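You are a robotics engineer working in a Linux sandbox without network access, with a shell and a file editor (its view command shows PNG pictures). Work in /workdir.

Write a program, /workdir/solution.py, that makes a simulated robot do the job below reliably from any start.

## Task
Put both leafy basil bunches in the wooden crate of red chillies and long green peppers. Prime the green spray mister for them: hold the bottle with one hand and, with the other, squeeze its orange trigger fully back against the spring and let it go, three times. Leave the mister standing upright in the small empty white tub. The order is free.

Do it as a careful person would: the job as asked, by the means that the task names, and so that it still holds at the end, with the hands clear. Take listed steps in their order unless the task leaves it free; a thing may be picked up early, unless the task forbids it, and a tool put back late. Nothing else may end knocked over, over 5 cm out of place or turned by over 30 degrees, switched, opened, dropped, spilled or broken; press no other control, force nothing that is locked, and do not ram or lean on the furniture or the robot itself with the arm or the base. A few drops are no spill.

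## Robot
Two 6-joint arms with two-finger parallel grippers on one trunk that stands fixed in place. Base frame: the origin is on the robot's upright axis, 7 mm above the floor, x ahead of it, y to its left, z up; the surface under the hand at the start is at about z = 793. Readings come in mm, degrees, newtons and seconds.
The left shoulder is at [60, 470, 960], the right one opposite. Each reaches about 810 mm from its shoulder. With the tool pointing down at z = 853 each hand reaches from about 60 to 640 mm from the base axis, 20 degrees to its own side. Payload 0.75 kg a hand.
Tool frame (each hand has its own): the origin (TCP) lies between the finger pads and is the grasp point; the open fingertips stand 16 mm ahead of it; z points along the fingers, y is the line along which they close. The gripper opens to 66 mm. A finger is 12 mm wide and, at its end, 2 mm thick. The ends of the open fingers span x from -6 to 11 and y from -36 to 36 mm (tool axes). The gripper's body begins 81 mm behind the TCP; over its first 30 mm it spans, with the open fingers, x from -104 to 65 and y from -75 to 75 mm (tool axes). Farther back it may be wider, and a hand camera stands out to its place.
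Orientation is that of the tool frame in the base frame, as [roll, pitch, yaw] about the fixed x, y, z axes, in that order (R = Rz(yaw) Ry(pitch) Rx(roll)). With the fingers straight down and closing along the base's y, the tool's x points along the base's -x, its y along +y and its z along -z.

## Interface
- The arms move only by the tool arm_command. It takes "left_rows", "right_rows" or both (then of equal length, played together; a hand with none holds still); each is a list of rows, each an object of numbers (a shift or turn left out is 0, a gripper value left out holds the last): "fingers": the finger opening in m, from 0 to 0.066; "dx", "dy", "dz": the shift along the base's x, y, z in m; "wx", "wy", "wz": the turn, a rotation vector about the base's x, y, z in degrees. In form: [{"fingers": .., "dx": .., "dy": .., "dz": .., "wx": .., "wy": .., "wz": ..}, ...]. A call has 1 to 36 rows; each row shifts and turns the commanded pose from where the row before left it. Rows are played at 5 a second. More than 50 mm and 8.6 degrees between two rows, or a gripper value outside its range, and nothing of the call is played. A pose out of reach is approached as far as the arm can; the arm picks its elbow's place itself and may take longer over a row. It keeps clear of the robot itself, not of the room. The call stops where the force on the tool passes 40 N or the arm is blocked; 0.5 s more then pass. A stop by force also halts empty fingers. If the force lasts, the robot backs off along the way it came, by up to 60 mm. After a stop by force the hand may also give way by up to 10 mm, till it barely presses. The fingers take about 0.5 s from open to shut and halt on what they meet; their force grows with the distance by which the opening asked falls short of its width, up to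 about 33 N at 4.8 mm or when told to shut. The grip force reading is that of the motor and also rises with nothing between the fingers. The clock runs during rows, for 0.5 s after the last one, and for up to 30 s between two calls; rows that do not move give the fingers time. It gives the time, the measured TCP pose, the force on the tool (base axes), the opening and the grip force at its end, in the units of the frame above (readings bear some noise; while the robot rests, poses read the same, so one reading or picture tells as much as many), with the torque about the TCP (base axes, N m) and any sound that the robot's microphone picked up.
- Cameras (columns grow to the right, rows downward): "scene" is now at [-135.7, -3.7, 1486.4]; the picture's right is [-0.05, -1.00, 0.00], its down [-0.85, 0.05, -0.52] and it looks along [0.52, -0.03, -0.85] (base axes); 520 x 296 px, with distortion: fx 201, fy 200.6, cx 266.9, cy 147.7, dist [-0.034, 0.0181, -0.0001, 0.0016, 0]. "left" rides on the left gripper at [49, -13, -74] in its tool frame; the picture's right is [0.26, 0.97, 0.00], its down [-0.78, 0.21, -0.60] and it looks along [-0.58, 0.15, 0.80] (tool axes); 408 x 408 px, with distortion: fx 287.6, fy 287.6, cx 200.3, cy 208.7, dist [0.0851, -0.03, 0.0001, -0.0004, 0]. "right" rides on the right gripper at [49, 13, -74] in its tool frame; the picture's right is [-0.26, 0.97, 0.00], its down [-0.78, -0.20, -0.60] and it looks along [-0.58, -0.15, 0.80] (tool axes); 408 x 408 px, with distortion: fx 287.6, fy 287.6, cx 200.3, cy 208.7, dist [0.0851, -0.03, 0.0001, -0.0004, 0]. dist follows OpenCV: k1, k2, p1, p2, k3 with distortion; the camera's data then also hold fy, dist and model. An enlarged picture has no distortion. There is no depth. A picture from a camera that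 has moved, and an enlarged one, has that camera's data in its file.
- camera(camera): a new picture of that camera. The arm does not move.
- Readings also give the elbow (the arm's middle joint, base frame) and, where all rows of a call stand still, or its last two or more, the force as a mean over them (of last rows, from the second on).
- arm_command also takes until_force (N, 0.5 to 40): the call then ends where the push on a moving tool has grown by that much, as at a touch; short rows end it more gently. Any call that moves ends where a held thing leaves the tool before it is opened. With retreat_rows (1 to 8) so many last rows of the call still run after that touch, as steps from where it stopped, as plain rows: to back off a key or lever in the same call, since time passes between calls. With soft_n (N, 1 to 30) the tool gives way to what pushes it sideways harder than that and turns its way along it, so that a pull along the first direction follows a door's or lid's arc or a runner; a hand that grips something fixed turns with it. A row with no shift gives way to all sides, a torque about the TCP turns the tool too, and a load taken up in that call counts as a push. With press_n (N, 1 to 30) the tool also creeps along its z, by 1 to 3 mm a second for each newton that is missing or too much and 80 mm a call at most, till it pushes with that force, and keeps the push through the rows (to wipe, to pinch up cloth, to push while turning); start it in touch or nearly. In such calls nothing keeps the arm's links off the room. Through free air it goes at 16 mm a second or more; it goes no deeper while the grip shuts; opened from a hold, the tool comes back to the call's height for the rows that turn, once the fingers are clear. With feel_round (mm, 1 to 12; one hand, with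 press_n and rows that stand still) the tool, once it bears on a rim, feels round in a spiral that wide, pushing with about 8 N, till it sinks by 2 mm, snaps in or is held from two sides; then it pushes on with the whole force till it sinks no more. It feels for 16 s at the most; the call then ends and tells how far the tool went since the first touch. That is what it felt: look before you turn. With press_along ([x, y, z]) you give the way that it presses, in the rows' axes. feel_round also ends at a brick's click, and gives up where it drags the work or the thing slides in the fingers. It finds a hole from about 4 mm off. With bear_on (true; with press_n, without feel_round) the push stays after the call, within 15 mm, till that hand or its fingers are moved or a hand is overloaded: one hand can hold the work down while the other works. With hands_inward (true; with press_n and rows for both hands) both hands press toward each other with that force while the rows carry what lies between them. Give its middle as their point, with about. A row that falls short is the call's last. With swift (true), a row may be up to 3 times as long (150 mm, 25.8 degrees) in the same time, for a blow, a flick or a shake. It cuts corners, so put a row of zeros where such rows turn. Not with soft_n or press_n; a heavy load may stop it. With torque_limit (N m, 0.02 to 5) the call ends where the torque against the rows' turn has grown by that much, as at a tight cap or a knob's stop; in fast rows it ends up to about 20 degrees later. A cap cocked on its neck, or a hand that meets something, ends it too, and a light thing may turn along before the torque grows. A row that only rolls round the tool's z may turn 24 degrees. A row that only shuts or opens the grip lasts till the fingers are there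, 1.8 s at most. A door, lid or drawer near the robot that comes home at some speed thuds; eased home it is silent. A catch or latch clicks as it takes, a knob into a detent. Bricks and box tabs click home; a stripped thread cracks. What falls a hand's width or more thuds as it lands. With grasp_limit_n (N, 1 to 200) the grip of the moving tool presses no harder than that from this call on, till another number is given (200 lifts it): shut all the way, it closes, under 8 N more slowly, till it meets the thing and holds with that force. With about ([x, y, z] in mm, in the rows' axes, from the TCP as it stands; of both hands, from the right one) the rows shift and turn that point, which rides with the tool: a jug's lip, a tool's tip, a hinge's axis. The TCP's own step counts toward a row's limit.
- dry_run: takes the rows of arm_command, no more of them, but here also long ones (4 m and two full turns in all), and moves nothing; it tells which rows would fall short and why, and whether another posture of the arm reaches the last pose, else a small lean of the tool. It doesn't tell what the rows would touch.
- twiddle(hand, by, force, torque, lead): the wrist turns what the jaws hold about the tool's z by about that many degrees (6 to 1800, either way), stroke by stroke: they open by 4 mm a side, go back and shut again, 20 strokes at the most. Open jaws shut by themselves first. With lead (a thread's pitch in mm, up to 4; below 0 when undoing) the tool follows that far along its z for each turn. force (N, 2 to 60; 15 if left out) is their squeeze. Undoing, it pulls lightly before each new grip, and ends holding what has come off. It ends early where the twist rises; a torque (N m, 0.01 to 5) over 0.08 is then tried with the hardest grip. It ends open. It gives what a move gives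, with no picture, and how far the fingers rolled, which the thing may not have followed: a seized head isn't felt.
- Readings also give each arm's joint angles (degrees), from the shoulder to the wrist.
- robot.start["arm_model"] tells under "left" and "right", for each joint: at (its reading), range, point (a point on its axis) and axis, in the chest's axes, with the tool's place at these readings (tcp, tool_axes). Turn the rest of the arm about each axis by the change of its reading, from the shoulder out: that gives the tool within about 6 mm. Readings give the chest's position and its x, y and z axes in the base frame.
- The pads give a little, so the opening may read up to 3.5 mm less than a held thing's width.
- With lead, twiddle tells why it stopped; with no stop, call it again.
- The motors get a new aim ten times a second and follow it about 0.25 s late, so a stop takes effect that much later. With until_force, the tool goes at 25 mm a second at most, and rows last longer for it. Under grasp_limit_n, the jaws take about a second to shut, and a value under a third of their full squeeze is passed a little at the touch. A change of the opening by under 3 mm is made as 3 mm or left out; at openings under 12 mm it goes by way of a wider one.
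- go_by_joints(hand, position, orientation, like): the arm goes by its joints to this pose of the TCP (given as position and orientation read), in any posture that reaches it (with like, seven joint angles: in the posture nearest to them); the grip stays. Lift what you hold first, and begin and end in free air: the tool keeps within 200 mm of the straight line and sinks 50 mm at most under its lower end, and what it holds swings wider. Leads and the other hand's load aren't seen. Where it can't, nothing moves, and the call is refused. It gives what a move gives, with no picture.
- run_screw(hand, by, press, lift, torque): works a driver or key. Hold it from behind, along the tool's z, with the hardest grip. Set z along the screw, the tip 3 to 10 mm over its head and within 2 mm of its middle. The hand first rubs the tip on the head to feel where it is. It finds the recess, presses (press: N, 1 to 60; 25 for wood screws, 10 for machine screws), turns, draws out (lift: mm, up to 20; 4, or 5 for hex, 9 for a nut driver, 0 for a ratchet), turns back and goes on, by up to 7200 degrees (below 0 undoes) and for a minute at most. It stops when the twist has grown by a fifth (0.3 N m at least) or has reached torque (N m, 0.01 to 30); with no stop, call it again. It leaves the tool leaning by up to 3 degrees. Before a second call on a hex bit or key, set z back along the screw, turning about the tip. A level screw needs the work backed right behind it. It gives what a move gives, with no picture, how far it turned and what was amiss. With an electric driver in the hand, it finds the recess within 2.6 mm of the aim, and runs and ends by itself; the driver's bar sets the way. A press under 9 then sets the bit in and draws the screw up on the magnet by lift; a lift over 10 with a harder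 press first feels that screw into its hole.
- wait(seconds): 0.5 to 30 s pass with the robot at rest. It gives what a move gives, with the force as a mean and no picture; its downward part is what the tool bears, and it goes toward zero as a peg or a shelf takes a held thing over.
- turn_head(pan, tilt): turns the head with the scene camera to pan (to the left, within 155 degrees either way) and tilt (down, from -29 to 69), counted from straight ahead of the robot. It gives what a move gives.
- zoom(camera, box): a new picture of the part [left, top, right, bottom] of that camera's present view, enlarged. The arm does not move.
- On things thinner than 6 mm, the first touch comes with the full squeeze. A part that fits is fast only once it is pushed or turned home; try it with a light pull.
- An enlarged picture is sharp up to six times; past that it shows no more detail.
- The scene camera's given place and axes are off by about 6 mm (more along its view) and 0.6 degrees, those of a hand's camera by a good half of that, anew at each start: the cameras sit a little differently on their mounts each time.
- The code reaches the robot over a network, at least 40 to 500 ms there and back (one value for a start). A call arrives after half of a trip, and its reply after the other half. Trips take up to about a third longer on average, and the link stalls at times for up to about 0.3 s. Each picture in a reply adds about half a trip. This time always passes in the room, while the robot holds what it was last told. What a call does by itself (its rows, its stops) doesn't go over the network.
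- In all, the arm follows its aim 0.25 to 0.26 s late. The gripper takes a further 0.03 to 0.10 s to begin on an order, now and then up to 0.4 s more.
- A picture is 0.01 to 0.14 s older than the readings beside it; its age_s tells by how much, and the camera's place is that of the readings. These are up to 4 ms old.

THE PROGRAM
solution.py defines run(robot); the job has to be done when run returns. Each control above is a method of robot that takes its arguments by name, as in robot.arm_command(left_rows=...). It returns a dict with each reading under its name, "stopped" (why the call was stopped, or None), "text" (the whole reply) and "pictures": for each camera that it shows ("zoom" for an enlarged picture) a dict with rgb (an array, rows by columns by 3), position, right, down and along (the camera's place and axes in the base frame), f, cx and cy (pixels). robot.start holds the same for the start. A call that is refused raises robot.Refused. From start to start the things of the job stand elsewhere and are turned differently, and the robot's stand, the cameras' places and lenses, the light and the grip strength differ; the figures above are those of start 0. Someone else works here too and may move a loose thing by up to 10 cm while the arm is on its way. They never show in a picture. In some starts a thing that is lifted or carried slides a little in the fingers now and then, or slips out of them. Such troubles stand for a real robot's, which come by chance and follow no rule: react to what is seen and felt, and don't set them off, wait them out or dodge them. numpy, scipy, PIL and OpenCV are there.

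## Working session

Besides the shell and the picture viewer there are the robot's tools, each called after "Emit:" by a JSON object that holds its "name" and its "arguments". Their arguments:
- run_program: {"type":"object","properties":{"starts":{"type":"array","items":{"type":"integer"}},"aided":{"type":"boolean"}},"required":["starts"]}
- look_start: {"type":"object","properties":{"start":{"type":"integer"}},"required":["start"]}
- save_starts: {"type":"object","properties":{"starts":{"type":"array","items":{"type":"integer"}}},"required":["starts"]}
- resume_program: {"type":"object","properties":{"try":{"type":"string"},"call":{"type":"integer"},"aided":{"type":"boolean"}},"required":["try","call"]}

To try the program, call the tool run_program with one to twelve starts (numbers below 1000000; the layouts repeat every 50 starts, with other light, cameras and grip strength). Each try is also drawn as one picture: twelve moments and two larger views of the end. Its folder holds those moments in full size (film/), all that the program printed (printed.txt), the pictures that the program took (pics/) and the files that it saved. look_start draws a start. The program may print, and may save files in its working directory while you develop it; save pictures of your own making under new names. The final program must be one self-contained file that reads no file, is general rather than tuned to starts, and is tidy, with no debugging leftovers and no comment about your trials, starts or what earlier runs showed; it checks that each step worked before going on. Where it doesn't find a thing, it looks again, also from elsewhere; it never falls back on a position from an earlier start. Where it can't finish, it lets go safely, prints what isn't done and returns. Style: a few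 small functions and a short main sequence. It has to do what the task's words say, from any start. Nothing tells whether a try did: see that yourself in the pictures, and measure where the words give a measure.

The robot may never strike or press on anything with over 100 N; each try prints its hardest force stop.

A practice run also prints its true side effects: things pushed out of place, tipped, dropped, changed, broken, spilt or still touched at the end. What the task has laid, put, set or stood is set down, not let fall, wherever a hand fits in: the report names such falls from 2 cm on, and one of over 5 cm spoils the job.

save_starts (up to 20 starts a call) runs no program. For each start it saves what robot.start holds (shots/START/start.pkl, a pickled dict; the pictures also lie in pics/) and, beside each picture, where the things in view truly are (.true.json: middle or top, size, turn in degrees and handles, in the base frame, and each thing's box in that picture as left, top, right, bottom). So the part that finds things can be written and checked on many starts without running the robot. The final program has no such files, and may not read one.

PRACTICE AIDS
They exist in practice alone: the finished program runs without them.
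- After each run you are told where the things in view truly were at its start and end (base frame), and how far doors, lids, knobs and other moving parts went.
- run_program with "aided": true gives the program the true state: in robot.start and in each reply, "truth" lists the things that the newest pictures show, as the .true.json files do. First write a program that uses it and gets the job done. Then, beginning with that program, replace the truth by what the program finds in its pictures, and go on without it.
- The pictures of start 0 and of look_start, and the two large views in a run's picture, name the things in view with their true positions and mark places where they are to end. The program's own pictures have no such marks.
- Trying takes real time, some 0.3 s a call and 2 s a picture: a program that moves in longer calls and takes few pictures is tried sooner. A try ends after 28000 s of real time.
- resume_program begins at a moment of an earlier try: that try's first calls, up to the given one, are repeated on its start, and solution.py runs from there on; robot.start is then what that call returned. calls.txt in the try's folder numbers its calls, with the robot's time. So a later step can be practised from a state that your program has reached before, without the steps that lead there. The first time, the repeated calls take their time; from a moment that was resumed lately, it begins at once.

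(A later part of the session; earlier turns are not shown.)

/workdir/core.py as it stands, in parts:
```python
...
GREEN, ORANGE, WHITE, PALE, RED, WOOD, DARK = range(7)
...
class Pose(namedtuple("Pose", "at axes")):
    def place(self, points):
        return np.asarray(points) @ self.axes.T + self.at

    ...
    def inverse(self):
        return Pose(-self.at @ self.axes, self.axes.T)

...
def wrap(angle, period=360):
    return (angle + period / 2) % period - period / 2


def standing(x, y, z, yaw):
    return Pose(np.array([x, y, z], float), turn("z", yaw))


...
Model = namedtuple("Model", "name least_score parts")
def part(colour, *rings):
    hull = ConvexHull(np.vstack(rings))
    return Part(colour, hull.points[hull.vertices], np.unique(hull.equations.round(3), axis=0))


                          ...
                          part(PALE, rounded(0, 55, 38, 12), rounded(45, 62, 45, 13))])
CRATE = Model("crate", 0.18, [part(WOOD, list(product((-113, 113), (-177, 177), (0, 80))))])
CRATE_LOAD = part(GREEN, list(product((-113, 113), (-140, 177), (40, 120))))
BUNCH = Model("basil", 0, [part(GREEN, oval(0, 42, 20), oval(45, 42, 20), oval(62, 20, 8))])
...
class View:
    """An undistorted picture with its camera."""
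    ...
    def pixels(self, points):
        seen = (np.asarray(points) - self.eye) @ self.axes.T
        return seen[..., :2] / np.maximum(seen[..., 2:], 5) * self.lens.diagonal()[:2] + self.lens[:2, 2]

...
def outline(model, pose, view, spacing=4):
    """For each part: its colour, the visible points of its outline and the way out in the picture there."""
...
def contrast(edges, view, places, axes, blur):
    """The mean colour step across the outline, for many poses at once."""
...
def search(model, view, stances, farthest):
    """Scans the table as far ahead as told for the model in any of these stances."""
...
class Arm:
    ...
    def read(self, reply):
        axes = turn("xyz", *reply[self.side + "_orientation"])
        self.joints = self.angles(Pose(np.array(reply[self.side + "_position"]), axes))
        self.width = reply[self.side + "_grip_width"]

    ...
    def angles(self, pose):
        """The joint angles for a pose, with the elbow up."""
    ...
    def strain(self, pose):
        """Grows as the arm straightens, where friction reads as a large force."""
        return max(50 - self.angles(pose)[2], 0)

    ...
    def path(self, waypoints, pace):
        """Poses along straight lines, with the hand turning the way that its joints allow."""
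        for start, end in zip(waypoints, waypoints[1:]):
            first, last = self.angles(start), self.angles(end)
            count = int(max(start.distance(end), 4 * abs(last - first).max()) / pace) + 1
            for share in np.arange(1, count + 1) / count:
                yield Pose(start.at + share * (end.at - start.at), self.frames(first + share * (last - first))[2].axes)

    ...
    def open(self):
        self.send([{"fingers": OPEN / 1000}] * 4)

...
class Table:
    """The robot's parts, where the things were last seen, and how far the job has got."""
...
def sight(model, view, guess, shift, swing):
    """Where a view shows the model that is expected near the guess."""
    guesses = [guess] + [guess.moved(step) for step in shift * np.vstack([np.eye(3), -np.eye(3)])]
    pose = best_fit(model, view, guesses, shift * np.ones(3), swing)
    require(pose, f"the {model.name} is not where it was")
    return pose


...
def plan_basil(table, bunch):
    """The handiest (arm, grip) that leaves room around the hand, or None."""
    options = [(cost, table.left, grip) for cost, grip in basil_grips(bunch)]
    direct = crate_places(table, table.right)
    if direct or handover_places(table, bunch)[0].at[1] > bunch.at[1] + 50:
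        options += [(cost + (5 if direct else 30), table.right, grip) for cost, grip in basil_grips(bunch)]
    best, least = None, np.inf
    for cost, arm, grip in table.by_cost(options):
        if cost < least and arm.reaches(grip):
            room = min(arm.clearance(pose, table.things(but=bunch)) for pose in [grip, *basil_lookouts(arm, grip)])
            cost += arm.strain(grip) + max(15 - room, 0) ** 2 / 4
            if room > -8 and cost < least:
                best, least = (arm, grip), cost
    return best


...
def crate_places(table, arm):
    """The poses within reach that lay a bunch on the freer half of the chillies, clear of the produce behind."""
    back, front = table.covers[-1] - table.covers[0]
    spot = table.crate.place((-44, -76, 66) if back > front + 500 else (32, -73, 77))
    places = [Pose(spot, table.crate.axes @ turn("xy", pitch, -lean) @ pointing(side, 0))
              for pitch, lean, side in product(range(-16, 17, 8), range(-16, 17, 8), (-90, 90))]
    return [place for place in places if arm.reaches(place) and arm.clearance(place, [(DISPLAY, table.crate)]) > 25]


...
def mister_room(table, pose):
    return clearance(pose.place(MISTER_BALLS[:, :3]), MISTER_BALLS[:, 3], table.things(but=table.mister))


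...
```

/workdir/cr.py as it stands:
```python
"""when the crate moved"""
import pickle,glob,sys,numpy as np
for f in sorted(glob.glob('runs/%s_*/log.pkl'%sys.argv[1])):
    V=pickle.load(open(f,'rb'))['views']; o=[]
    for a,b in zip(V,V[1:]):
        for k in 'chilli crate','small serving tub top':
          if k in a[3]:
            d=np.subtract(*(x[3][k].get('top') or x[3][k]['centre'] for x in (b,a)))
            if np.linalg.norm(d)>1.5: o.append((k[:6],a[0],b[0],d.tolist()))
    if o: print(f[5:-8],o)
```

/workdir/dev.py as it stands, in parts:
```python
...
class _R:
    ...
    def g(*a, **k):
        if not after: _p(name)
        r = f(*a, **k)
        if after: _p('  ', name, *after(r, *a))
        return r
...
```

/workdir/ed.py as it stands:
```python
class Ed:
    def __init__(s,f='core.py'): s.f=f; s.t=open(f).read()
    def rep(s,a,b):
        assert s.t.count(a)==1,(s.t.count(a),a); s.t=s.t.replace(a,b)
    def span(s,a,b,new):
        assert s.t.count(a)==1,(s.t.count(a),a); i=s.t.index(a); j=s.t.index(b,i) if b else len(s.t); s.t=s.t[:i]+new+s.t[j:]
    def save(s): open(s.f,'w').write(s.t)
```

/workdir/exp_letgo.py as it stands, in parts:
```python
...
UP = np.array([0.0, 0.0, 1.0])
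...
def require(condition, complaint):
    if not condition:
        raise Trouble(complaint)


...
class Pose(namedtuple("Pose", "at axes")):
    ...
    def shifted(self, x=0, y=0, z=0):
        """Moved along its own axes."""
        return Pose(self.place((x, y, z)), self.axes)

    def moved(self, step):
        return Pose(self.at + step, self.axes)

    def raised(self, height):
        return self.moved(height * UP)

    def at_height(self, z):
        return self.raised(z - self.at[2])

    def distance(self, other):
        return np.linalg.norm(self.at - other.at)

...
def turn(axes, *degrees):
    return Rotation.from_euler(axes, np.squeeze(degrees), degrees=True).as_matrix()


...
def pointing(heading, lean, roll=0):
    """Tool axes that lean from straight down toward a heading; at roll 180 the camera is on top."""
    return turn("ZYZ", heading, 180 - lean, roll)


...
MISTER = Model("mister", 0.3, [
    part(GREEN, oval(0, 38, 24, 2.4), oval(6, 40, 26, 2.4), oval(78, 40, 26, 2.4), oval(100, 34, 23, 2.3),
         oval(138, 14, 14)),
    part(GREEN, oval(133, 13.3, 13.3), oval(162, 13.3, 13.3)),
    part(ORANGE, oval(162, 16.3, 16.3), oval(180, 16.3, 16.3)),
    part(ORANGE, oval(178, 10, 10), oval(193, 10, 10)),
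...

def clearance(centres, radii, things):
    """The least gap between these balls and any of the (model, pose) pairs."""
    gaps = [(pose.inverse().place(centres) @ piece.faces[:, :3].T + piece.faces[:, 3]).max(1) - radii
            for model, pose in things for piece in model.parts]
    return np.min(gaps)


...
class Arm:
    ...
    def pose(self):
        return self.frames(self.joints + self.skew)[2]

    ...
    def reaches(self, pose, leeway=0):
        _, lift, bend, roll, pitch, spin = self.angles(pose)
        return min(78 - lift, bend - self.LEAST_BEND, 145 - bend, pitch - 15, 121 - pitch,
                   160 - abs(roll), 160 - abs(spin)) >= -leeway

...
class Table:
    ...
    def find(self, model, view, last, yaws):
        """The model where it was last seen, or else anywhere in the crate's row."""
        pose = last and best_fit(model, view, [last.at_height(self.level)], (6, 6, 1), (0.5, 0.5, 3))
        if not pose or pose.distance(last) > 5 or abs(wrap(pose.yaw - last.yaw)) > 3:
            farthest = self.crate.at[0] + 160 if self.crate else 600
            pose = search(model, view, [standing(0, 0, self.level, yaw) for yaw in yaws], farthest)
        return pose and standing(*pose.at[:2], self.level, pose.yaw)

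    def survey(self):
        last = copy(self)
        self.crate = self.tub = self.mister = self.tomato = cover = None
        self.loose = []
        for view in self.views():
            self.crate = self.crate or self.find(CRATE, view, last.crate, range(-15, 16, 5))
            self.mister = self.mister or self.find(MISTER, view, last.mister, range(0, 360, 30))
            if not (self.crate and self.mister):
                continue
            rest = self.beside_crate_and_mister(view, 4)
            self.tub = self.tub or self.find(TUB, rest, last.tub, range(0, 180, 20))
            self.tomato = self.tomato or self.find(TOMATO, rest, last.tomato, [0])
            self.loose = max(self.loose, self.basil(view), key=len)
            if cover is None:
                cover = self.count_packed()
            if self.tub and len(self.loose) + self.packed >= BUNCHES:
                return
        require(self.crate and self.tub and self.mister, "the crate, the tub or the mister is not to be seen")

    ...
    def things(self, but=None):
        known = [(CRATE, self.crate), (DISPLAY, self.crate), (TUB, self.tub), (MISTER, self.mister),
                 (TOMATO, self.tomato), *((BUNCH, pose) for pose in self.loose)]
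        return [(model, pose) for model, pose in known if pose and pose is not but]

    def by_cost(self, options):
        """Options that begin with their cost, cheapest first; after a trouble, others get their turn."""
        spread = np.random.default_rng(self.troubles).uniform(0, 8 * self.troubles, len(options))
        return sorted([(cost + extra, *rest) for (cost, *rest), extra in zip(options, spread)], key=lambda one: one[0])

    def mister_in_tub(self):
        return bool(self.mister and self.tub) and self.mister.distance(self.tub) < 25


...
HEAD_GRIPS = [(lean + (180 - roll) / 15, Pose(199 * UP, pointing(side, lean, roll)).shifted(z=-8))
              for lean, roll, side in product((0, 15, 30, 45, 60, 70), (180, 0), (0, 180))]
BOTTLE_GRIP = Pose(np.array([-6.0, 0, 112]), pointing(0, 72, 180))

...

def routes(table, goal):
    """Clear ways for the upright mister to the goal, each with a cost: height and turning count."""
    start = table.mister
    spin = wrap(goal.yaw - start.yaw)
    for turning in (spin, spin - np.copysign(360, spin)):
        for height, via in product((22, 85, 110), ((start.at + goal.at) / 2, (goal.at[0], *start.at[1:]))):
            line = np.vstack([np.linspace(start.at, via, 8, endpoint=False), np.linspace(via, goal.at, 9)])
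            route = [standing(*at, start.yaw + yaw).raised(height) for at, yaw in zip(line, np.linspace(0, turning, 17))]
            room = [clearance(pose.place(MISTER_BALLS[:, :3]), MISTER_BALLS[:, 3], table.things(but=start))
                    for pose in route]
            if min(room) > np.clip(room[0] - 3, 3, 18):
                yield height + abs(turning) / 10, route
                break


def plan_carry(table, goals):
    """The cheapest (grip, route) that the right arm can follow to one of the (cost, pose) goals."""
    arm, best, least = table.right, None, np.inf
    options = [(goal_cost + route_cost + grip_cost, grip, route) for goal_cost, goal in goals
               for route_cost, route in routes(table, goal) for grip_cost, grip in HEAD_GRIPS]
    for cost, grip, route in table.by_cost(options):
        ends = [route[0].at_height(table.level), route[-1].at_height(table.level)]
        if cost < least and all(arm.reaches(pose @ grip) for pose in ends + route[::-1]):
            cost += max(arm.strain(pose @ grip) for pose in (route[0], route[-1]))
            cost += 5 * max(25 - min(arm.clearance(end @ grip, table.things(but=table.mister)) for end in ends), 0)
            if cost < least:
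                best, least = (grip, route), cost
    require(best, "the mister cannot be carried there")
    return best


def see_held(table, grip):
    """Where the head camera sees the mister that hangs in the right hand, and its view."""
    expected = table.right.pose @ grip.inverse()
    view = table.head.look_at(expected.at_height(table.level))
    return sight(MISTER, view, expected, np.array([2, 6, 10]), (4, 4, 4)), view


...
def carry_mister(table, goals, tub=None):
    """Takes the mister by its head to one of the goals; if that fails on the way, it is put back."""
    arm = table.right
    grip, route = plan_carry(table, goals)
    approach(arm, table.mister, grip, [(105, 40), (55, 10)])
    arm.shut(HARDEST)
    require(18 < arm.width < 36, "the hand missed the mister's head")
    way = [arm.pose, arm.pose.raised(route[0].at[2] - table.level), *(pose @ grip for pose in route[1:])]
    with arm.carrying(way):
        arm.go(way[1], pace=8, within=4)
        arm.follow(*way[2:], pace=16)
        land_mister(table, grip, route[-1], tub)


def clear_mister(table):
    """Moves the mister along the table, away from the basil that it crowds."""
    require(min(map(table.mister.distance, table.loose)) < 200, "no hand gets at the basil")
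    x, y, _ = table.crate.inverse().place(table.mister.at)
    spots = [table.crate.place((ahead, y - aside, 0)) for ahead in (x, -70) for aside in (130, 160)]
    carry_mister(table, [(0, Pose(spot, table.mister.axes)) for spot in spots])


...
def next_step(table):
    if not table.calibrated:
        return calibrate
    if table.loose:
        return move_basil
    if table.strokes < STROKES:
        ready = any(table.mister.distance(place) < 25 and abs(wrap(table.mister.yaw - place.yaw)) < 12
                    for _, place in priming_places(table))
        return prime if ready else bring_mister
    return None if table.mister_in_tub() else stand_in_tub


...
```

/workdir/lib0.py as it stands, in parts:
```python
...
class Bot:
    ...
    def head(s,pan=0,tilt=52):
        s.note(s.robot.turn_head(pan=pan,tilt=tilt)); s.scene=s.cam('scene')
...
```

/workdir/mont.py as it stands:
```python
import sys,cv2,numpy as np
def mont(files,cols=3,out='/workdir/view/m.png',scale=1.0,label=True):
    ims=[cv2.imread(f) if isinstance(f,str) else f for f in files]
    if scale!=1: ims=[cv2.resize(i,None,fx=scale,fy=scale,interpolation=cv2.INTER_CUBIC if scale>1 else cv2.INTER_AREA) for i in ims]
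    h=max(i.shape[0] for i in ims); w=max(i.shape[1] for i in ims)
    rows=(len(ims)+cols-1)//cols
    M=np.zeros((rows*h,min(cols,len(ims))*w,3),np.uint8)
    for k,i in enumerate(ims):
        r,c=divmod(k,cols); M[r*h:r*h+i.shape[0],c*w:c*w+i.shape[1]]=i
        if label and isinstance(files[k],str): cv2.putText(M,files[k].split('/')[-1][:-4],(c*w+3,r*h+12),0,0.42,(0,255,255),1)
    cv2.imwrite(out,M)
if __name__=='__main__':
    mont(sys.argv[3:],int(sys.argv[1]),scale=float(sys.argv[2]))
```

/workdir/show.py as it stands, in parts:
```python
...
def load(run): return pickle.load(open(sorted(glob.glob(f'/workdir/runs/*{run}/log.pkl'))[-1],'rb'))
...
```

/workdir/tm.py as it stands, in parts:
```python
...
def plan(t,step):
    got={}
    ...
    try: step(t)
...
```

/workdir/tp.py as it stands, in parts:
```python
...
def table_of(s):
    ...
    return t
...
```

View /workdir/view/m.png

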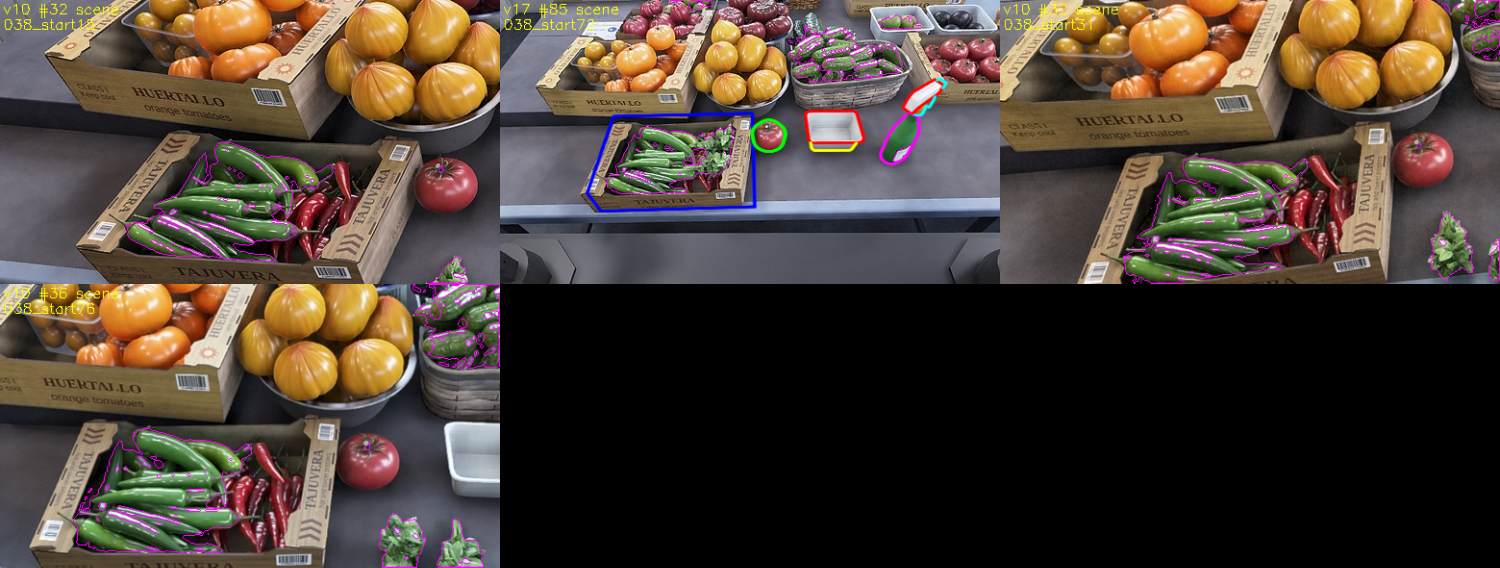

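```bash
cd /workdir && cat > tcr.py <<'E'
import glob,pickle,time
from core import *
np.set_printoptions(precision=0,suppress=True,linewidth=200)
R=[]
for f in sorted(glob.glob('runs/03[78]_*/log.pkl')+glob.glob('runs/025_*/log.pkl')):
    L=pickle.load(open(f,'rb')); F=[x for x in L['fits'] if x[1]=='crate' and L['views'][x[0]][0]>25 and L['views'][x[0]][1]=='scene']; o=[]
    for x in (F[0],F[-1]):
        n,c,p,T=L['views'][x[0]]; v=View(p); v.eye,v.axes=x[4]; t=T['chilli crate']; true=standing(*t['centre'][:2],t['foot_top_z'][0],t['yaw']+93)
        old=Pose(*[y for y in F if y[0]==x[0]][-1][2]); g=standing(*old.at[:2],x[5][0][2],old.yaw)
        new=sight(CRATE,v,g,np.array([15,15,1]),(0.5,0.5,2))
        e=lambda p:np.append(true.inverse().place(p.at)[:2],100*contrast(outline(CRATE,p,v),v,p.at[None],p.axes[None],1.4))
        o+=[e(old),e(new)]; R.append(np.append(e(old),e(new)))
    print(f[5:-8],*o)
R=np.array(R); print(R.mean(0),R.std(0))
E
time python3 tcr.py | sed 's/\.\([] ]\)/\1/g; s/  */ /g; s/\[ /[/g' | paste - -
```

```text
025_start0 [5 -10 32] [5 -10 33] [5 -11 32] [5 -10 33]	025_start10 [10 5 30] [8 11 31] [8 9 30] [8 10 31]
025_start11 [9 5 31] [9 -7 31] [9 4 31] [9 5 31]	025_start12 [4 21 33] [3 20 33] [4 21 34] [3 20 34]
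025_start13 [9 11 31] [8 8 31] [9 10 31] [9 10 31]	025_start14 [8 -9 28] [9 -9 28] [9 -10 28] [9 -10 28]
025_start2 [12 17 26] [13 18 27] [12 17 27] [13 17 27]	025_start3 [4 -14 32] [5 -14 32] [4 -16 32] [5 -16 32]
025_start4 [14 6 31] [13 6 31] [14 6 31] [13 6 31]	025_start5 [4 15 29] [4 15 29] [4 15 29] [4 15 29]
025_start6 [6 7 32] [5 7 32] [6 7 32] [5 7 32]	025_start8 [3 -3 26] [3 12 27] [3 -4 26] [2 -4 26]
037_start1 [1 -4 36] [1 -5 36] [1 -5 36] [0 -5 36]	037_start10 [7 11 31] [8 12 31] [8 11 30] [8 11 30]
037_start14 [8 -9 28] [9 -10 29] [8 -10 28] [9 -9 28]	037_start15 [5 19 34] [5 19 34] [5 20 33] [6 21 33]
037_start17 [3 17 31] [2 17 31] [3 18 31] [2 17 31]	037_start18 [5 -12 30] [6 -12 30] [5 -12 29] [6 -11 29]
037_start22 [-1 -12 29] [-2 -12 29] [-1 -12 27] [-2 -12 27]	037_start25 [11 21 30] [11 21 31] [11 20 30] [11 21 31]
037_start26 [2 -9 32] [2 -9 32] [3 -8 31] [4 -8 31]	037_start28 [1 9 34] [2 9 34] [1 8 34] [2 9 34]
037_start30 [8 -1 33] [8 -1 33] [8 -1 32] [8 -1 32]	037_start31 [-1 13 35] [-2 13 35] [-1 14 35] [-2 13 35]
038_start15 [6 20 33] [6 21 34] [6 21 33] [7 22 33]	038_start31 [-1 12 35] [-2 12 35] [-1 13 35] [-2 12 35]
038_start32 [4 -13 33] [5 -13 33] [4 -14 33] [5 -13 33]	038_start35 [9 5 31] [10 5 31] [10 5 30] [10 17 29]
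038_start37 [20 3 34] [20 3 34] [20 3 34] [20 3 34]	038_start38 [6 1 35] [6 1 35] [7 2 34] [6 1 35]
038_start57 [9 -9 31] [8 -10 31] [9 -9 30] [8 -9 30]	038_start59 [2 4 29] [3 -8 30] [2 4 29] [3 -7 30]
038_start66 [5 -5 32] [5 -5 32] [5 -0 32] [5 0 31]	038_start72 [-1 -15 31] [-0 -15 31] [-0 -16 29] [-0 -16 29]
038_start76 [8 -6 28] [8 -6 28] [8 -6 28] [8 -6 28]	038_start78 [9 3 28] [9 2 28] [9 3 28] [9 3 28]
[6 3 31 6 3 31] [5 11 2 5 12 2]	
real	1m16.886s
user	1m16.857s
sys	0m0.182s
```

```bash
cd /workdir && cat > /tmp/x.py <<'E'
import sys; sys.path.insert(0,'/workdir')
from show import *
ims=[]
for r,i in ('038_start15',9),('038_start72',9),('037_start25',9),('025_start3',9),('038_start37',9),('037_start17',9):
    L=load(r); f=[f for f in L['fits'] if f[0]==i and f[1]=='crate'][-1]; v=View(L['views'][i][2]); v.eye,v.axes=f[4]
    u=v.pixels(Pose(*f[2]).place(CRATE.parts[0].corners)); c=u.mean(0).astype(int); x0=max(c[0]-140,0); y0=max(c[1]-90,0)
    im=cv2.resize(np.ascontiguousarray(v.rgb[y0:y0+180,x0:x0+280,::-1]),None,fx=2.5,fy=2.5,interpolation=cv2.INTER_CUBIC)
    for _,p,n in outline(CRATE,Pose(*f[2]),v,6):
        for q in v.pixels(Pose(*f[2]).place(p)): cv2.circle(im,tuple(((q-(x0,y0)+.5)*2.5).astype(int)),1,(255,0,0),-1)
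    cv2.putText(im,r,(3,14),0,.5,(0,255,255),1); ims.append(im); print(v.size)
mont(ims,2,scale=1)
E
python3 /tmp/x.py
```

```text
(520, 295)
(520, 295)
(520, 295)
(520, 295)
(520, 295)
(520, 295)
```

View /workdir/view/m.png

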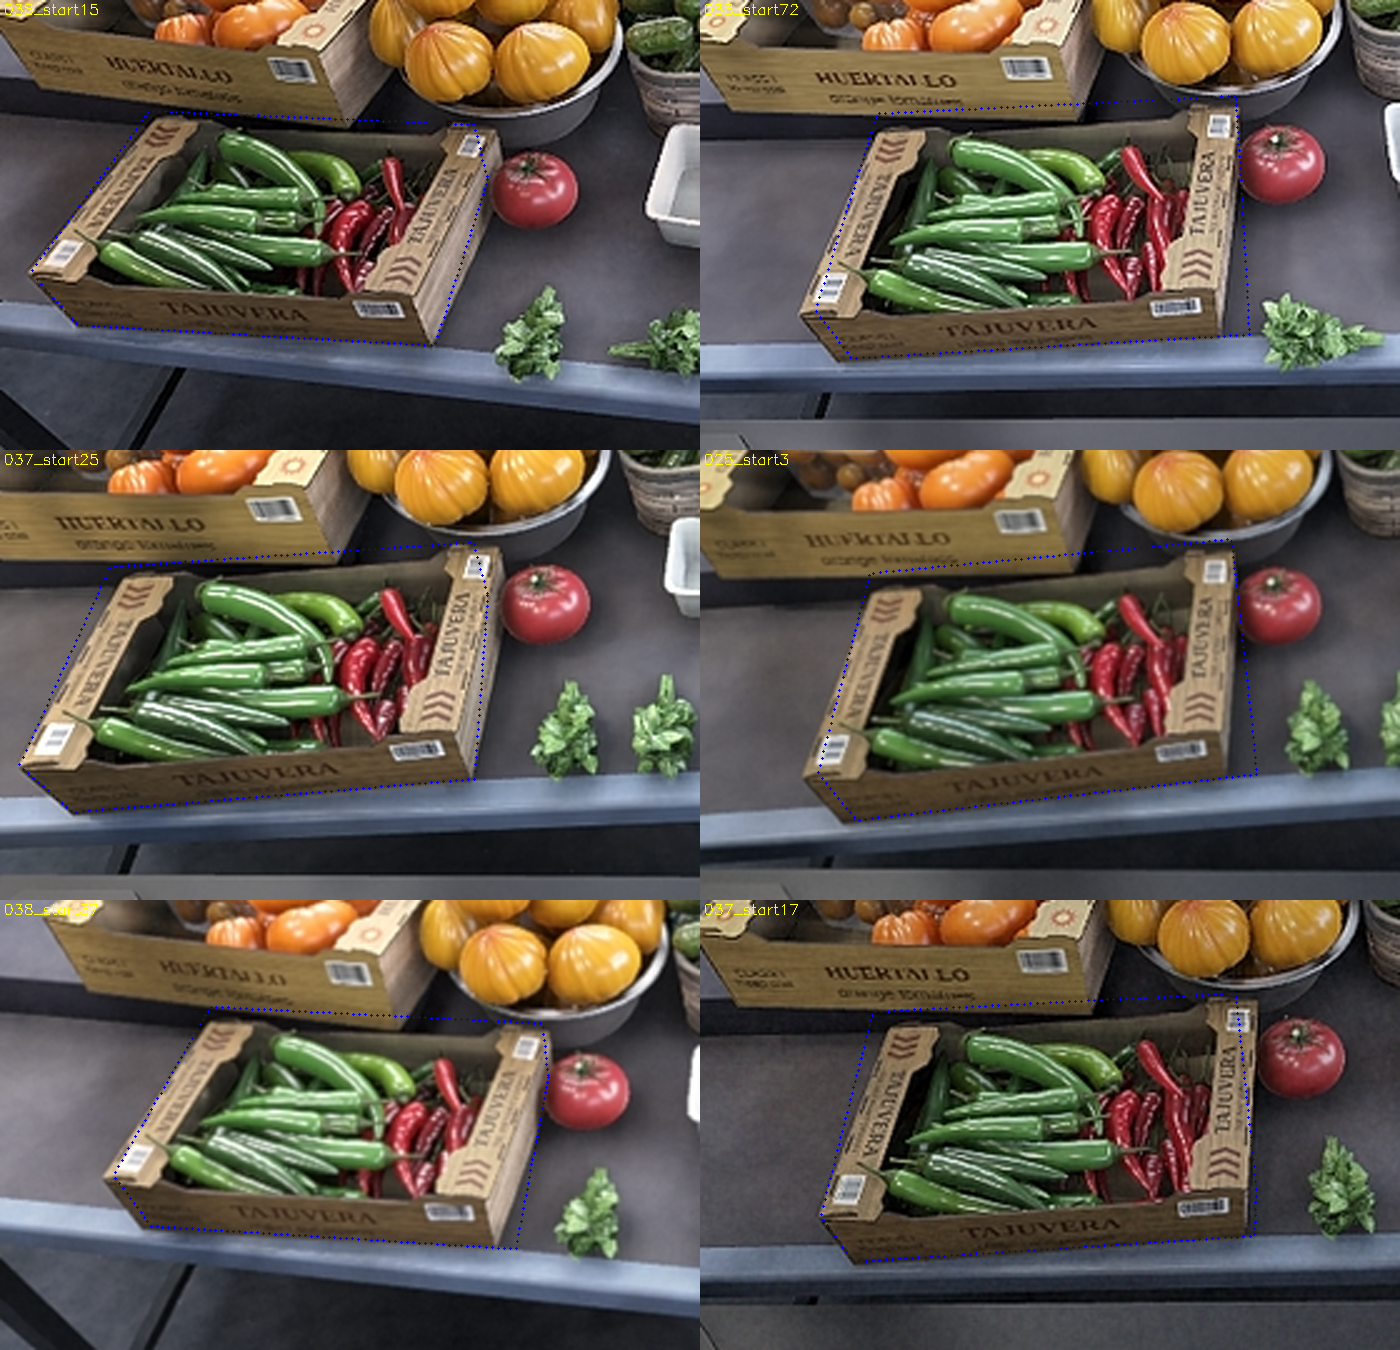

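```bash
cd /workdir && cat > /tmp/x.py <<'E'
import sys; sys.path.insert(0,'/workdir')
from show import *
acc={}
for f in sorted(glob.glob('runs/03[78]_*/log.pkl')):
    L=pickle.load(open(f,'rb')); x=[x for x in L['fits'] if x[1]=='crate' and L['views'][x[0]][0]>25 and L['views'][x[0]][1]=='scene'][0]
    n,c,p,T=L['views'][x[0]]; v=View(p); v.eye,v.axes=x[4]; t=T['chilli crate']; true=standing(*t['centre'][:2],t['foot_top_z'][0],t['yaw']+93)
    for z in (0,78):
        X,Y=np.meshgrid(np.arange(150,-150,-.6),np.arange(220,-220,-.6),indexing='ij')
        u=v.pixels(true.place(np.dstack([X,Y,0*X+z]))).astype(np.float32)
        acc.setdefault(z,[]).append(cv2.remap(np.ascontiguousarray(v.rgb[...,::-1]),u,None,cv2.INTER_CUBIC).astype(np.float32))
print(t)
ims=[]
ref=acc[78][0].mean(2); sh=[cv2.phaseCorrelate(ref,a.mean(2),cv2.createHanningWindow(ref.shape[::-1],cv2.CV_32F))[0] for a in acc[78]]
sh=np.array(sh)-np.median(sh,0); print((sh*.6).round().T)
for z in (78,0):
    im=np.median([cv2.warpAffine(a,np.float32([[1,0,-s[0]],[0,1,-s[1]]]),ref.shape[::-1]) for a,s in zip(acc[z],sh)],0).clip(0,255).astype(np.uint8)
    for x in (-113,0,113): cv2.line(im,(0,int((150-x)/.6)),(800,int((150-x)/.6)),(255,255,0),1)
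    for y in (-177,0,177): cv2.line(im,(int((220-y)/.6),0),(int((220-y)/.6),800),(255,255,0),1)
    for x,y in (32,-73),(-44,-76): cv2.circle(im,(int((220-y)/.6),int((150-x)/.6)),4,(255,0,255),-1)
    ims.append(im)
mont(ims,2,scale=1)
E
python3 /tmp/x.py
```

```text
{'name': 'chilli crate', 'centre': [412.0, 308.0, 851.0], 'size': [364.0, 243.0, 82.0], 'yaw': -84.0, 'tilt': 0, 'foot_top_z': [810.0, 892.0]}
[[  3.  -4.   7.  -3. -12.   4.   3.  -5.   2.  -4.  -1.  -6. -21.  -6.
    3.  -4.  -2.   1.   2.   4.   2.   3.  -2.   5.]
 [  2.  -5.   1.  -2.  -1.   3.   5.  -8.   1.   2.  -2.   4.  27.   1.
   -2.  -3. -16.  -5.  -4.   5.  -3.   3.  -2.   1.]]
```

View /workdir/view/m.png

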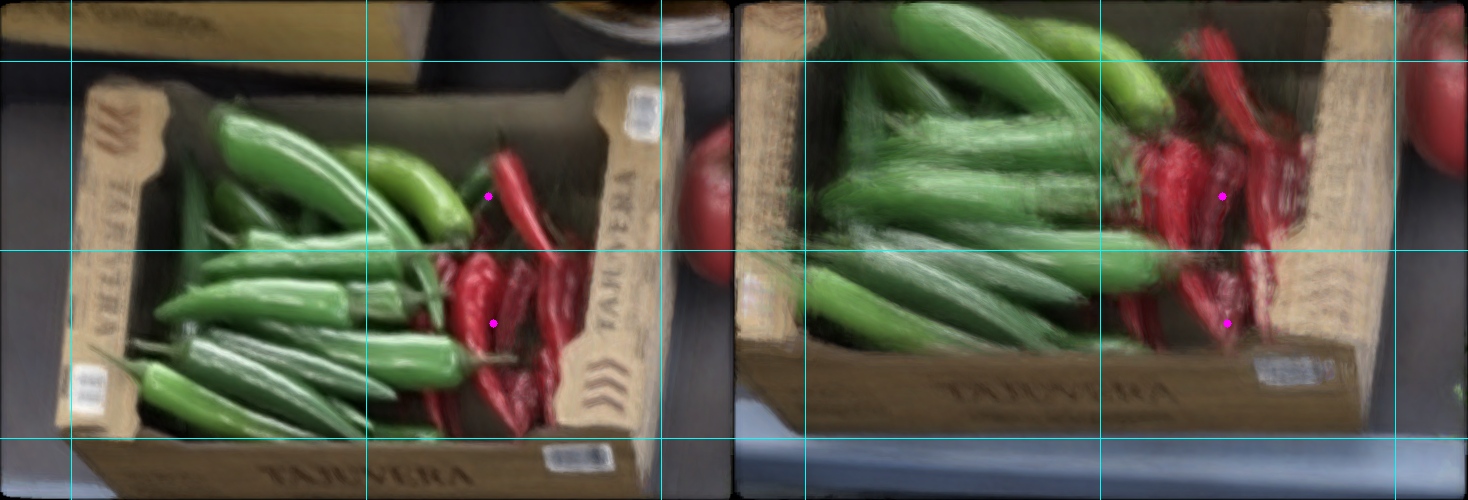

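```bash
cd /workdir && python3 - <<'E'
from ed import Ed
e=Ed()
e.rep('''CRATE = Model("crate", 0.18, [part(WOOD, list(product((-113, 113), (-177, 177), (0, 80))))])
CRATE_LOAD = part(GREEN, list(product((-113, 113), (-140, 177), (40, 120))))''','''CRATE = Model("crate", 0.2, [part(WOOD, [(x, y, z) for x, y in ((97, 166), (-108, 184), (-108, -163), (102, -183))
                                         for z in (0, 78)])])
CRATE_LOAD = part(GREEN, list(product((-113, 113), (-140, 177), (40, 120))))''')
e.rep("(-44, -76, 66) if back > front + 500 else (32, -73, 77)","(-40, -74, 66) if back > front + 500 else (35, -72, 77)")
e.rep("cost += arm.strain(grip) + max(15 - room, 0) ** 2 / 4","cost += arm.strain(grip) + max(abs(arm.angles(grip)[5]) - 130, 0) + max(15 - room, 0) ** 2 / 4")
e.save()
e=Ed('tcr.py')
e.rep("new=sight(CRATE,v,g,np.array([15,15,1]),(0.5,0.5,2))","new=search(CRATE,v,[standing(0,0,g.at[2],yaw) for yaw in range(-15,16,5)],600)")
e.rep("o+=[e(old),e(new)]","o+=[e(new),round(wrap(new.yaw-true.yaw),1)]")
e.save()
E
python3 tcr.py | sed 's/\.\([] ]\)/\1/g; s/  */ /g; s/\[ /[/g' | paste - - -
```

```text
025_start0 [0 -3 45] 0.2 [1 -2 44] 0.2	025_start10 [5 11 41] 0.6 [5 10 40] 0.5	025_start11 [4 -1 39] -0.5 [4 -0 38] -0.5
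025_start12 [1 18 40] 0.3 [1 19 40] 0.2	025_start13 [4 7 42] -0.1 [4 7 42] -0.2	025_start14 [3 -4 36] -0.0 [3 -4 36] 0.1
025_start2 [7 11 35] -0.8 [7 11 35] -0.9	025_start3 [-0 -8 46] -0.5 [-1 -9 46] -0.3	025_start4 [10 5 40] -0.4 [10 5 40] -0.5
025_start5 [-1 10 35] 0.1 [-0 10 34] 0.1	025_start6 [1 2 45] -0.7 [1 2 45] -0.7	025_start8 [-2 5 36] 0.4 [-2 5 35] 0.4
037_start1 [-2 -1 47] -0.1 [-2 -1 45] 0.2	037_start10 [4 11 41] 0.5 [4 11 40] 0.5	037_start14 [3 -4 37] 0.1 [3 -4 37] 0.3
037_start15 [3 19 41] 0.0 [2 19 41] 0.0	037_start17 [-2 12 45] 0.4 [-2 12 45] 0.4	037_start18 [0 -4 39] 0.2 [0 -4 39] 0.3
037_start22 [-5 -1 37] -0.2 [-6 -4 37] -0.3	037_start25 [5 15 41] -0.7 [6 15 41] -0.7	037_start26 [-2 -2 38] -0.1 [-2 -1 39] 0.1
037_start28 [-4 3 42] -0.5 [-4 3 41] -0.5	037_start30 [3 7 43] -0.8 [3 7 41] -0.9	037_start31 [-6 13 43] 0.2 [-6 13 44] 0.1
038_start15 [3 19 41] 0.0 [3 18 40] 0.0	038_start31 [-6 12 42] 0.2 [-6 11 42] 0.1	038_start32 [-1 -6 45] -0.8 [-0 -7 45] -0.7
038_start35 [5 12 40] -0.2 [5 13 39] -0.2	038_start37 [16 7 42] -0.9 [16 6 41] -0.9	038_start38 [3 3 40] 0.4 [3 3 39] 0.4
038_start57 [4 -1 41] -0.1 [3 -2 40] -0.0	038_start59 [-3 -2 39] 0.3 [-3 -2 39] 0.4	038_start66 [2 -4 45] -0.0 [1 -4 43] -0.0
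038_start72 [-6 -9 43] 0.1 [-6 -9 45] 0.1	038_start76 [4 4 35] -0.1 [4 5 35] -0.2	038_start78 [3 -6 32] -0.7 [4 -5 32] -0.6
[6 3 15 1 4 40] [5 11 6 5 8 3]		
```

```bash
cd /workdir && cat exp_letgo.py | head -30; cat mk.sh; grep -n "" runs/037_start22/calls.txt | sed -n '172,192p' | cut -c1-100
```

```text
"""Puts the basil in the chilli crate, primes the mister and stands it in the white tub.

Lengths are in mm, angles in degrees. The head camera surveys the table before each step. Each hand then
finds its work with its own camera, by fitting the outline of a solid model to the picture.
"""
from collections import namedtuple
from contextlib import contextmanager, suppress
from copy import copy
from itertools import product

import cv2
import numpy as np
from scipy.optimize import least_squares
from scipy.spatial import ConvexHull
from scipy.spatial.transform import Rotation

UP = np.array([0.0, 0.0, 1.0])
ROUGH_LEVEL = 800
TRAVEL_HEIGHT = 1140
OPEN = 66
GENTLY, FIRMLY, HARDEST = 10, 20, 200
BUNCHES, STROKES = 2, 3
MOST_STEPS, MOST_RETRIES = 20, 4
GREEN, ORANGE, WHITE, PALE, RED, WOOD, DARK = range(7)


class Trouble(Exception):
    """A step did not go as planned."""


cat core.py dev.py > solution.py && python3 -c "import ast;ast.parse(open('solution.py').read())"
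172:172 359.6 s arm_command
173:173 360.8 s arm_command
174:174 361.1 s zoom
175:175 362.0 s zoom
176:176 367.9 s arm_command
177:177 369.1 s arm_command
178:178 369.4 s camera
179:179 372.4 s arm_command
180:180 373.5 s arm_command
181:181 373.8 s camera
182:182 376.1 s arm_command
183:183 377.5 s arm_command
184:184 378.9 s arm_command
185:185 380.7 s arm_command
186:186 384.6 s arm_command
187:187 386.6 s arm_command
188:188 392.8 s arm_command
189:189 394.2 s arm_command
190:190 394.5 s zoom
191:191 399.2 s turn_head
192:192 399.5 s camera
```

```bash
cd /workdir && tail -22 exp_letgo.py
python3 - <<'E'
from ed import Ed
e=Ed()
e.rep("(-40, -74, 66) if back > front + 500 else (35, -72, 77)","(-40, -76, 66) if back > front + 500 else (35, -74, 77)")
e.rep('''def clearance(centres, radii, things):''','''def resting(spot, yaw, tip):
    """The mister with its middle over a spot on the table, tipped this far onto a flat side."""
    axes = turn("ZX", yaw, tip)
    return Pose(spot - axes[:, 2] * (110, 110, 0) + 26 * abs(axes[2, 1]) * UP, axes)


def clearance(centres, radii, things):''')
e.rep('''    def survey(self):
''','''    def find_fallen(self, view):
        stances = [resting(self.level * UP, yaw, tip) for yaw, tip in product(range(0, 360, 15), (-90, 90))]
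        return self.crate and search(MISTER, view, stances, self.crate.at[0] + 160)

    def survey(self):
''')
e.rep("self.find(MISTER, view, last.mister, range(0, 360, 30))","self.find(MISTER, view, last.mister, range(0, 360, 30)) or self.find_fallen(view)")
e.rep("and self.mister.distance(self.tub) < 25","and self.mister.distance(self.tub) < 25 and self.mister.tilt < 10")
e.rep('''BOTTLE_GRIP = ''','''NECK_GRIPS = [(lean / 3, Pose(np.array([-4.0, 0, 147]), pointing(side, lean, roll)).shifted(z=-4))
              for lean, roll, side in product((60, 75, 90), (180, 0), (-90, 90))]
BOTTLE_GRIP = ''')
e.span('def routes(table, goal):','def see_held','''def routes(table, goal):
    """Clear ways for the mister to an upright goal, each with a cost: height and turning count."""
    mister = table.mister
    start, tip = mister.shifted(z=110).at_height(table.level).at, np.copysign(mister.tilt, mister.axes[2, 1])
    spin = wrap(goal.yaw - mister.yaw)
    for turning in (spin, spin - np.copysign(360, spin)):
        for height, via in product((22, 85, 110), ((start + goal.at) / 2, (goal.at[0], *start[1:]))):
            line = np.vstack([np.linspace(start, via, 8, endpoint=False), np.linspace(via, goal.at, 9)])
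            route = [resting(spot, mister.yaw + share * turning, (1 - share) * tip).raised(height)
                     for spot, share in zip(line, np.linspace(0, 1, len(line)))]
            room = [mister_room(table, pose) for pose in route]
            if min(room) > np.clip(room[0] - 3, 3, 18):
                yield height + abs(turning) / 10, route
                break


def plan_carry(table, goals):
    """The cheapest (grip, route) that the right arm can follow to one of the (cost, pose) goals."""
    arm, best, least = table.right, None, np.inf
    grips = HEAD_GRIPS if table.mister.tilt < 10 else NECK_GRIPS
    options = [(goal_cost + route_cost + grip_cost, grip, route) for goal_cost, goal in goals
               for route_cost, route in routes(table, goal) for grip_cost, grip in grips]
    for cost, grip, route in table.by_cost(options):
        ends = [table.mister, route[-1].at_height(table.level)]
        if cost < least and all(arm.reaches(pose @ grip) for pose in ends + route[::-1]):
            cost += max(arm.strain(pose @ grip) for pose in (route[0], route[-1]))
            cost += 5 * max(25 - min(arm.clearance(end @ grip, table.things(but=table.mister)) for end in ends), 0)
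            if cost < least:
                best, least = (grip, route), cost
    require(best, "the mister cannot be carried there")
    return best


''')
e.rep('''    """Takes the mister by its head to one of the goals; if that fails on the way, it is put back."""''','''    """Takes the mister to one of the goals; if that fails on the way, it is put back."""''')
e.rep('''"the hand missed the mister's head")
    way = [arm.pose, arm.pose.raised(route[0].at[2] - table.level),''','''"the hand missed the mister")
    way = [arm.pose, arm.pose.raised(route[-1].at[2] - table.level),''')
e.rep('''def clear_mister(table):''','''def stand_up(table):
    """Stands a fallen mister on a free part of the table."""
    spots = [table.crate.place((x, y, 0)) for x, y in product((-60, 0, 60), range(-280, -720, -60))]
    goals = [standing(*spot, yaw) for spot, yaw in product(spots, range(0, 360, 45))]
    carry_mister(table, [(goal.distance(table.mister) / 5, goal) for goal in goals if mister_room(table, goal) > 40])


def clear_mister(table):''')
e.rep('''    if table.loose:
        return move_basil
''','''    if table.mister.tilt > 10:
        return stand_up
    if table.loose:
        return move_basil
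''')
e.save()
E
cat > tf.py <<'E'
"""offline: stand_up plans for random fallen misters"""
from tm import *
import time
ok=n=0
for s in range(0,40):
    t=table_of(s); t.loose=[]; rng=np.random.default_rng(s); t.mister,_=plan(t,core.bring_mister); m=t.mister
    for k in range(200):
        t.mister=resting(m.at,rng.uniform(0,360),rng.choice([-90,90])); t.mister=t.mister.shifted(z=140).moved(np.append(rng.normal(0,20,2),0))
        if mister_room(t,t.mister)>0 and t.crate.inverse().place(t.mister.shifted(z=70).at)[0]>-125: break
    t0=time.time(); e,a=plan(t,core.stand_up); d=t.mister.axes[:,2]
    print(s,t.mister.shifted(z=147).at[:2],'dir %.0f'%np.degrees(np.arctan2(d[1],d[0])),a,'%.0fs'%(time.time()-t0))
E
python3 tf.py | sed 's/\.\([] ]\)/\1/g; s/  */ /g; s/\[ /[/g' | paste - -
```

```text
            print("Looking again:", trouble)
            table.troubles += 1
            if table.troubles > MOST_RETRIES:
                break
    for arm in (table.left, table.right):
        with suppress(Trouble, robot.Refused):
            arm.withdraw()
    print("Not done: " + ", ".join(unfinished(table)) if unfinished(table) else "Done.")

def run(robot):
    import pickle
    s = dict(robot.start); s["arm_model"] = ARM_MODEL
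    s["pictures"] = {"left": robot.camera(camera="left")["pictures"]["left"]}
    class R:
        start = s; Refused = robot.Refused
        def arm_command(self, **k):
            r = robot.arm_command(**k); p = np.array(r['left_position'])
            for t in r['truth']:
                if t['name'] == 'basil bunch' and t['size'][0] == 112: print(p.round(), (t['centre'] - p).round(), t['yaw'], t['tilt'], r['left_grip_width'], r['stopped'])
            return r
    let_go(Arm(R(), "left"))
ARM_MODEL={"left": {"at": [60.56, 18.29, 0.0, 62.34, 0.11, 100.27, 60.44], "range": [[-175.0, 175.0], [-104.0, 70.0], [0.0, 0.0], [2.0, 178.0], [-175.0, 175.0], [-105.0, 126.0], [-175.0, 175.0]], "point": [[60.0, 470.0, -48.1], [60.0, 470.0, 0.0], [60.0, 470.0, 0.0], [134.1, 338.8, 266.2], [231.1, 166.9, 298.7], [279.6, 81.0, 315.0], [278.6, 82.3, 210.3]], "axis": [[0.0, 0.0, -1.0], [0.8709, 0.4915, 0.0], [0.0, 0.0, 0.0], [0.8709, 0.4915, 0.0], [-0.485, 0.8592, -0.1628], [0.871, 0.4913, -0.0018], [0.0093, -0.0127, 0.9999]], "slides": [False, False, False, False, False, False, False], "tcp": [277.8, 83.5, 115.3], "tool_axes": [[-1.0, 0.0016, 0.0085], [0.0017, 0.9999, 0.0127], [-0.0085, 0.0127, -0.9999]]}, "right": {"at": [50.11, 7.12, 0.0, 78.01, 0.15, 95.66, 49.92], "range": [[-175.0, 175.0], [-104.0, 70.0], [0.0, 0.0], [2.0, 178.0], [-175.0, 175.0], [-105.0, 126.0], [-175.0, 175.0]], "point": [[60.0, -470.0, -48.0], [60.0, -470.0, 0.0], [60.0, -470.0, 0.0], [121.8, -396.1, 290.3], [249.6, -243.2, 307.3], [313.5, -166.8, 315.7], [312.3, -167.7, 211.0]], "axis": [[0.0, 0.0, 1.0], [-0.7672, 0.6414, 0.0], [0.0, 0.0, 0.0], [-0.7672, 0.6414, 0.0], [0.6391, 0.7645, 0.0848], [-0.7674, 0.6412, 0.0026], [-0.0109, -0.009, -0.9999]], "slides": [False, False, False, False, False, False, False],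 "tcp": [311.4, -168.6, 116.0], "tool_axes": [[-0.9999, -0.0027, 0.0102], [-0.0028, 1.0, -0.0089], [-0.0101, -0.009, -0.9999]]}}
0 [269 -272] dir -89 L60 h48 to [323 -110] 45 b134/65 1s	1 [402 -289] dir -86 L60 h48 to [399 -142] -135 b105/63 1s
2 [382 -232] dir -70 L60 h48 to [345 -205] 45 b101/88 1s	3 [247 14] dir 124 L90 h48 to [393 -329] -90 b61/143 1s
4 [291 -249] dir -110 L60 h48 to [330 -95] 45 b133/58 1s	5 [458 -282] dir -71 L60 h48 to [421 -201] 45 b86/79 1s
6 [248 -237] dir -107 L60 h48 to [312 -129] -135 b137/69 1s	7 [466 -139] dir -21 FAIL(80 goals) 2s
8 [434 7] dir 42 FAIL(56 goals) 1s	9 [212 -130] dir -168 L60 h48 to [348 -72] -135 b113/64 0s
10 [382 -252] dir -85 L60 h48 to [368 -193] -135 b107/82 1s	11 [552 -241] dir -44 L90 h111 to [422 -186] 45 b45/75 1s
12 [256 35] dir 131 L90 h48 to [361 -158] 45 b52/78 1s	13 [359 -267] dir -89 L60 h48 to [354 -219] 45 b116/91 1s
14 [322 -245] dir -100 L60 h48 to [379 -25] 90 b125/75 1s	15 [375 -238] dir -83 L60 h48 to [355 -131] 45 b108/67 0s
16 [480 -132] dir -21 L90 h48 to [329 -71] -90 b49/95 1s	17 [354 -245] dir -73 L60 h111 to [316 -120] -135 b104/61 2s
18 [339 -279] dir -101 L60 h48 to [369 -136] 45 b125/67 1s	19 [229 -261] dir -119 L75 h48 to [317 -113] -135 b135/63 1s
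20 [297 -272] dir -95 L60 h48 to [305 -114] 45 b131/67 1s	21 [353 -263] dir -107 L60 h48 to [389 -87] 45 b122/47 1s
22 [268 -261] dir -121 L75 h48 to [327 -73] -90 b129/94 1s	23 [433 -261] dir -85 L60 h48 to [473 -223] 45 b98/76 1s
24 [460 -249] dir -67 L60 h48 to [401 -178] -135 b79/73 1s	25 [489 -227] dir -32 L75 h48 to [368 -165] 45 b60/77 1s
26 [318 -303] dir -78 L90 h111 to [317 -158] 45 b112/78 1s	27 [348 -286] dir -69 L75 h111 to [298 -136] -135 b104/68 2s
28 [479 -267] dir -72 L60 h48 to [434 -215] 45 b80/80 1s	29 [387 -307] dir -72 L60 h48 to [341 -94] 45 b106/57 1s
30 [263 39] dir 129 L90 h48 to [368 -18] 45 b48/52 1s	31 [296 -164] dir -99 L60 h48 to [352 20] -90 b119/63 1s
32 [354 -249] dir -75 L60 h48 to [350 -303] 0 b111/82 1s	33 [279 -252] dir -110 L60 h48 to [338 -107] -135 b135/59 1s
34 [189 48] dir 120 L90 h136 to [294 -69] -135 b41/78 2s	35 [248 33] dir 125 L90 h48 to [369 -162] 45 b53/76 1s
36 [242 14] dir 150 L60 h48 to [365 29] 0 b52/82 1s	37 [389 -218] dir -71 L60 h48 to [359 11] -90 b97/65 1s
38 [354 -276] dir -95 L60 h48 to [382 -283] -135 b118/100 1s	39 [312 -290] dir -89 L90 h48 to [317 -95] -135 b115/56 1s
```

```bash
cd /workdir && cat > mkres.py <<'E'
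"""mkres.py RUN strokes packed [extra.py]: solution.py for resume_program, with the calibration of that run"""
import sys,re,pickle,glob,os
run,strokes,packed=sys.argv[1:4]
line=[l for l in open(f'runs/{run}/trace.txt') if 'calibrate [' in l][0]
L,R,M=re.findall(r'\[([^]]*)\]',line)[1:4]; level=re.findall(r'level (\d+)',open(f'runs/{run}/trace.txt').read())[-1]
model=pickle.load(open('shots/0/start.pkl','rb'))['arm_model']
open('solution.py','w').write(open('core.py').read()+open('dev.py').read()+f'''
_ti = Table.__init__
def _before(table): pass
def _init(s, robot):
    robot.start = dict(robot.start); robot.start["arm_model"] = {model!r}
    robot.start.update({{k: v for k, v in robot.wait(seconds=0.5).items() if k != "pictures"}})
    robot.start["pictures"] = {{c: robot.camera(camera=c)["pictures"][c] for c in ("left", "right")}}
    _ti(s, robot)
    s.left.skew, s.right.skew, s.head.misplaced = np.array([{L}]), np.array([{R}]), np.array([{",".join(M.split())}])
    s.level, s.calibrated, s.strokes, s.packed = {level}, True, {strokes}, {packed}
    _before(s)
Table.__init__ = _init
'''+(open(sys.argv[4]).read() if sys.argv[4:] else ''))
E
python3 mkres.py 037_start22 3 2
```

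```text
(no output)
```

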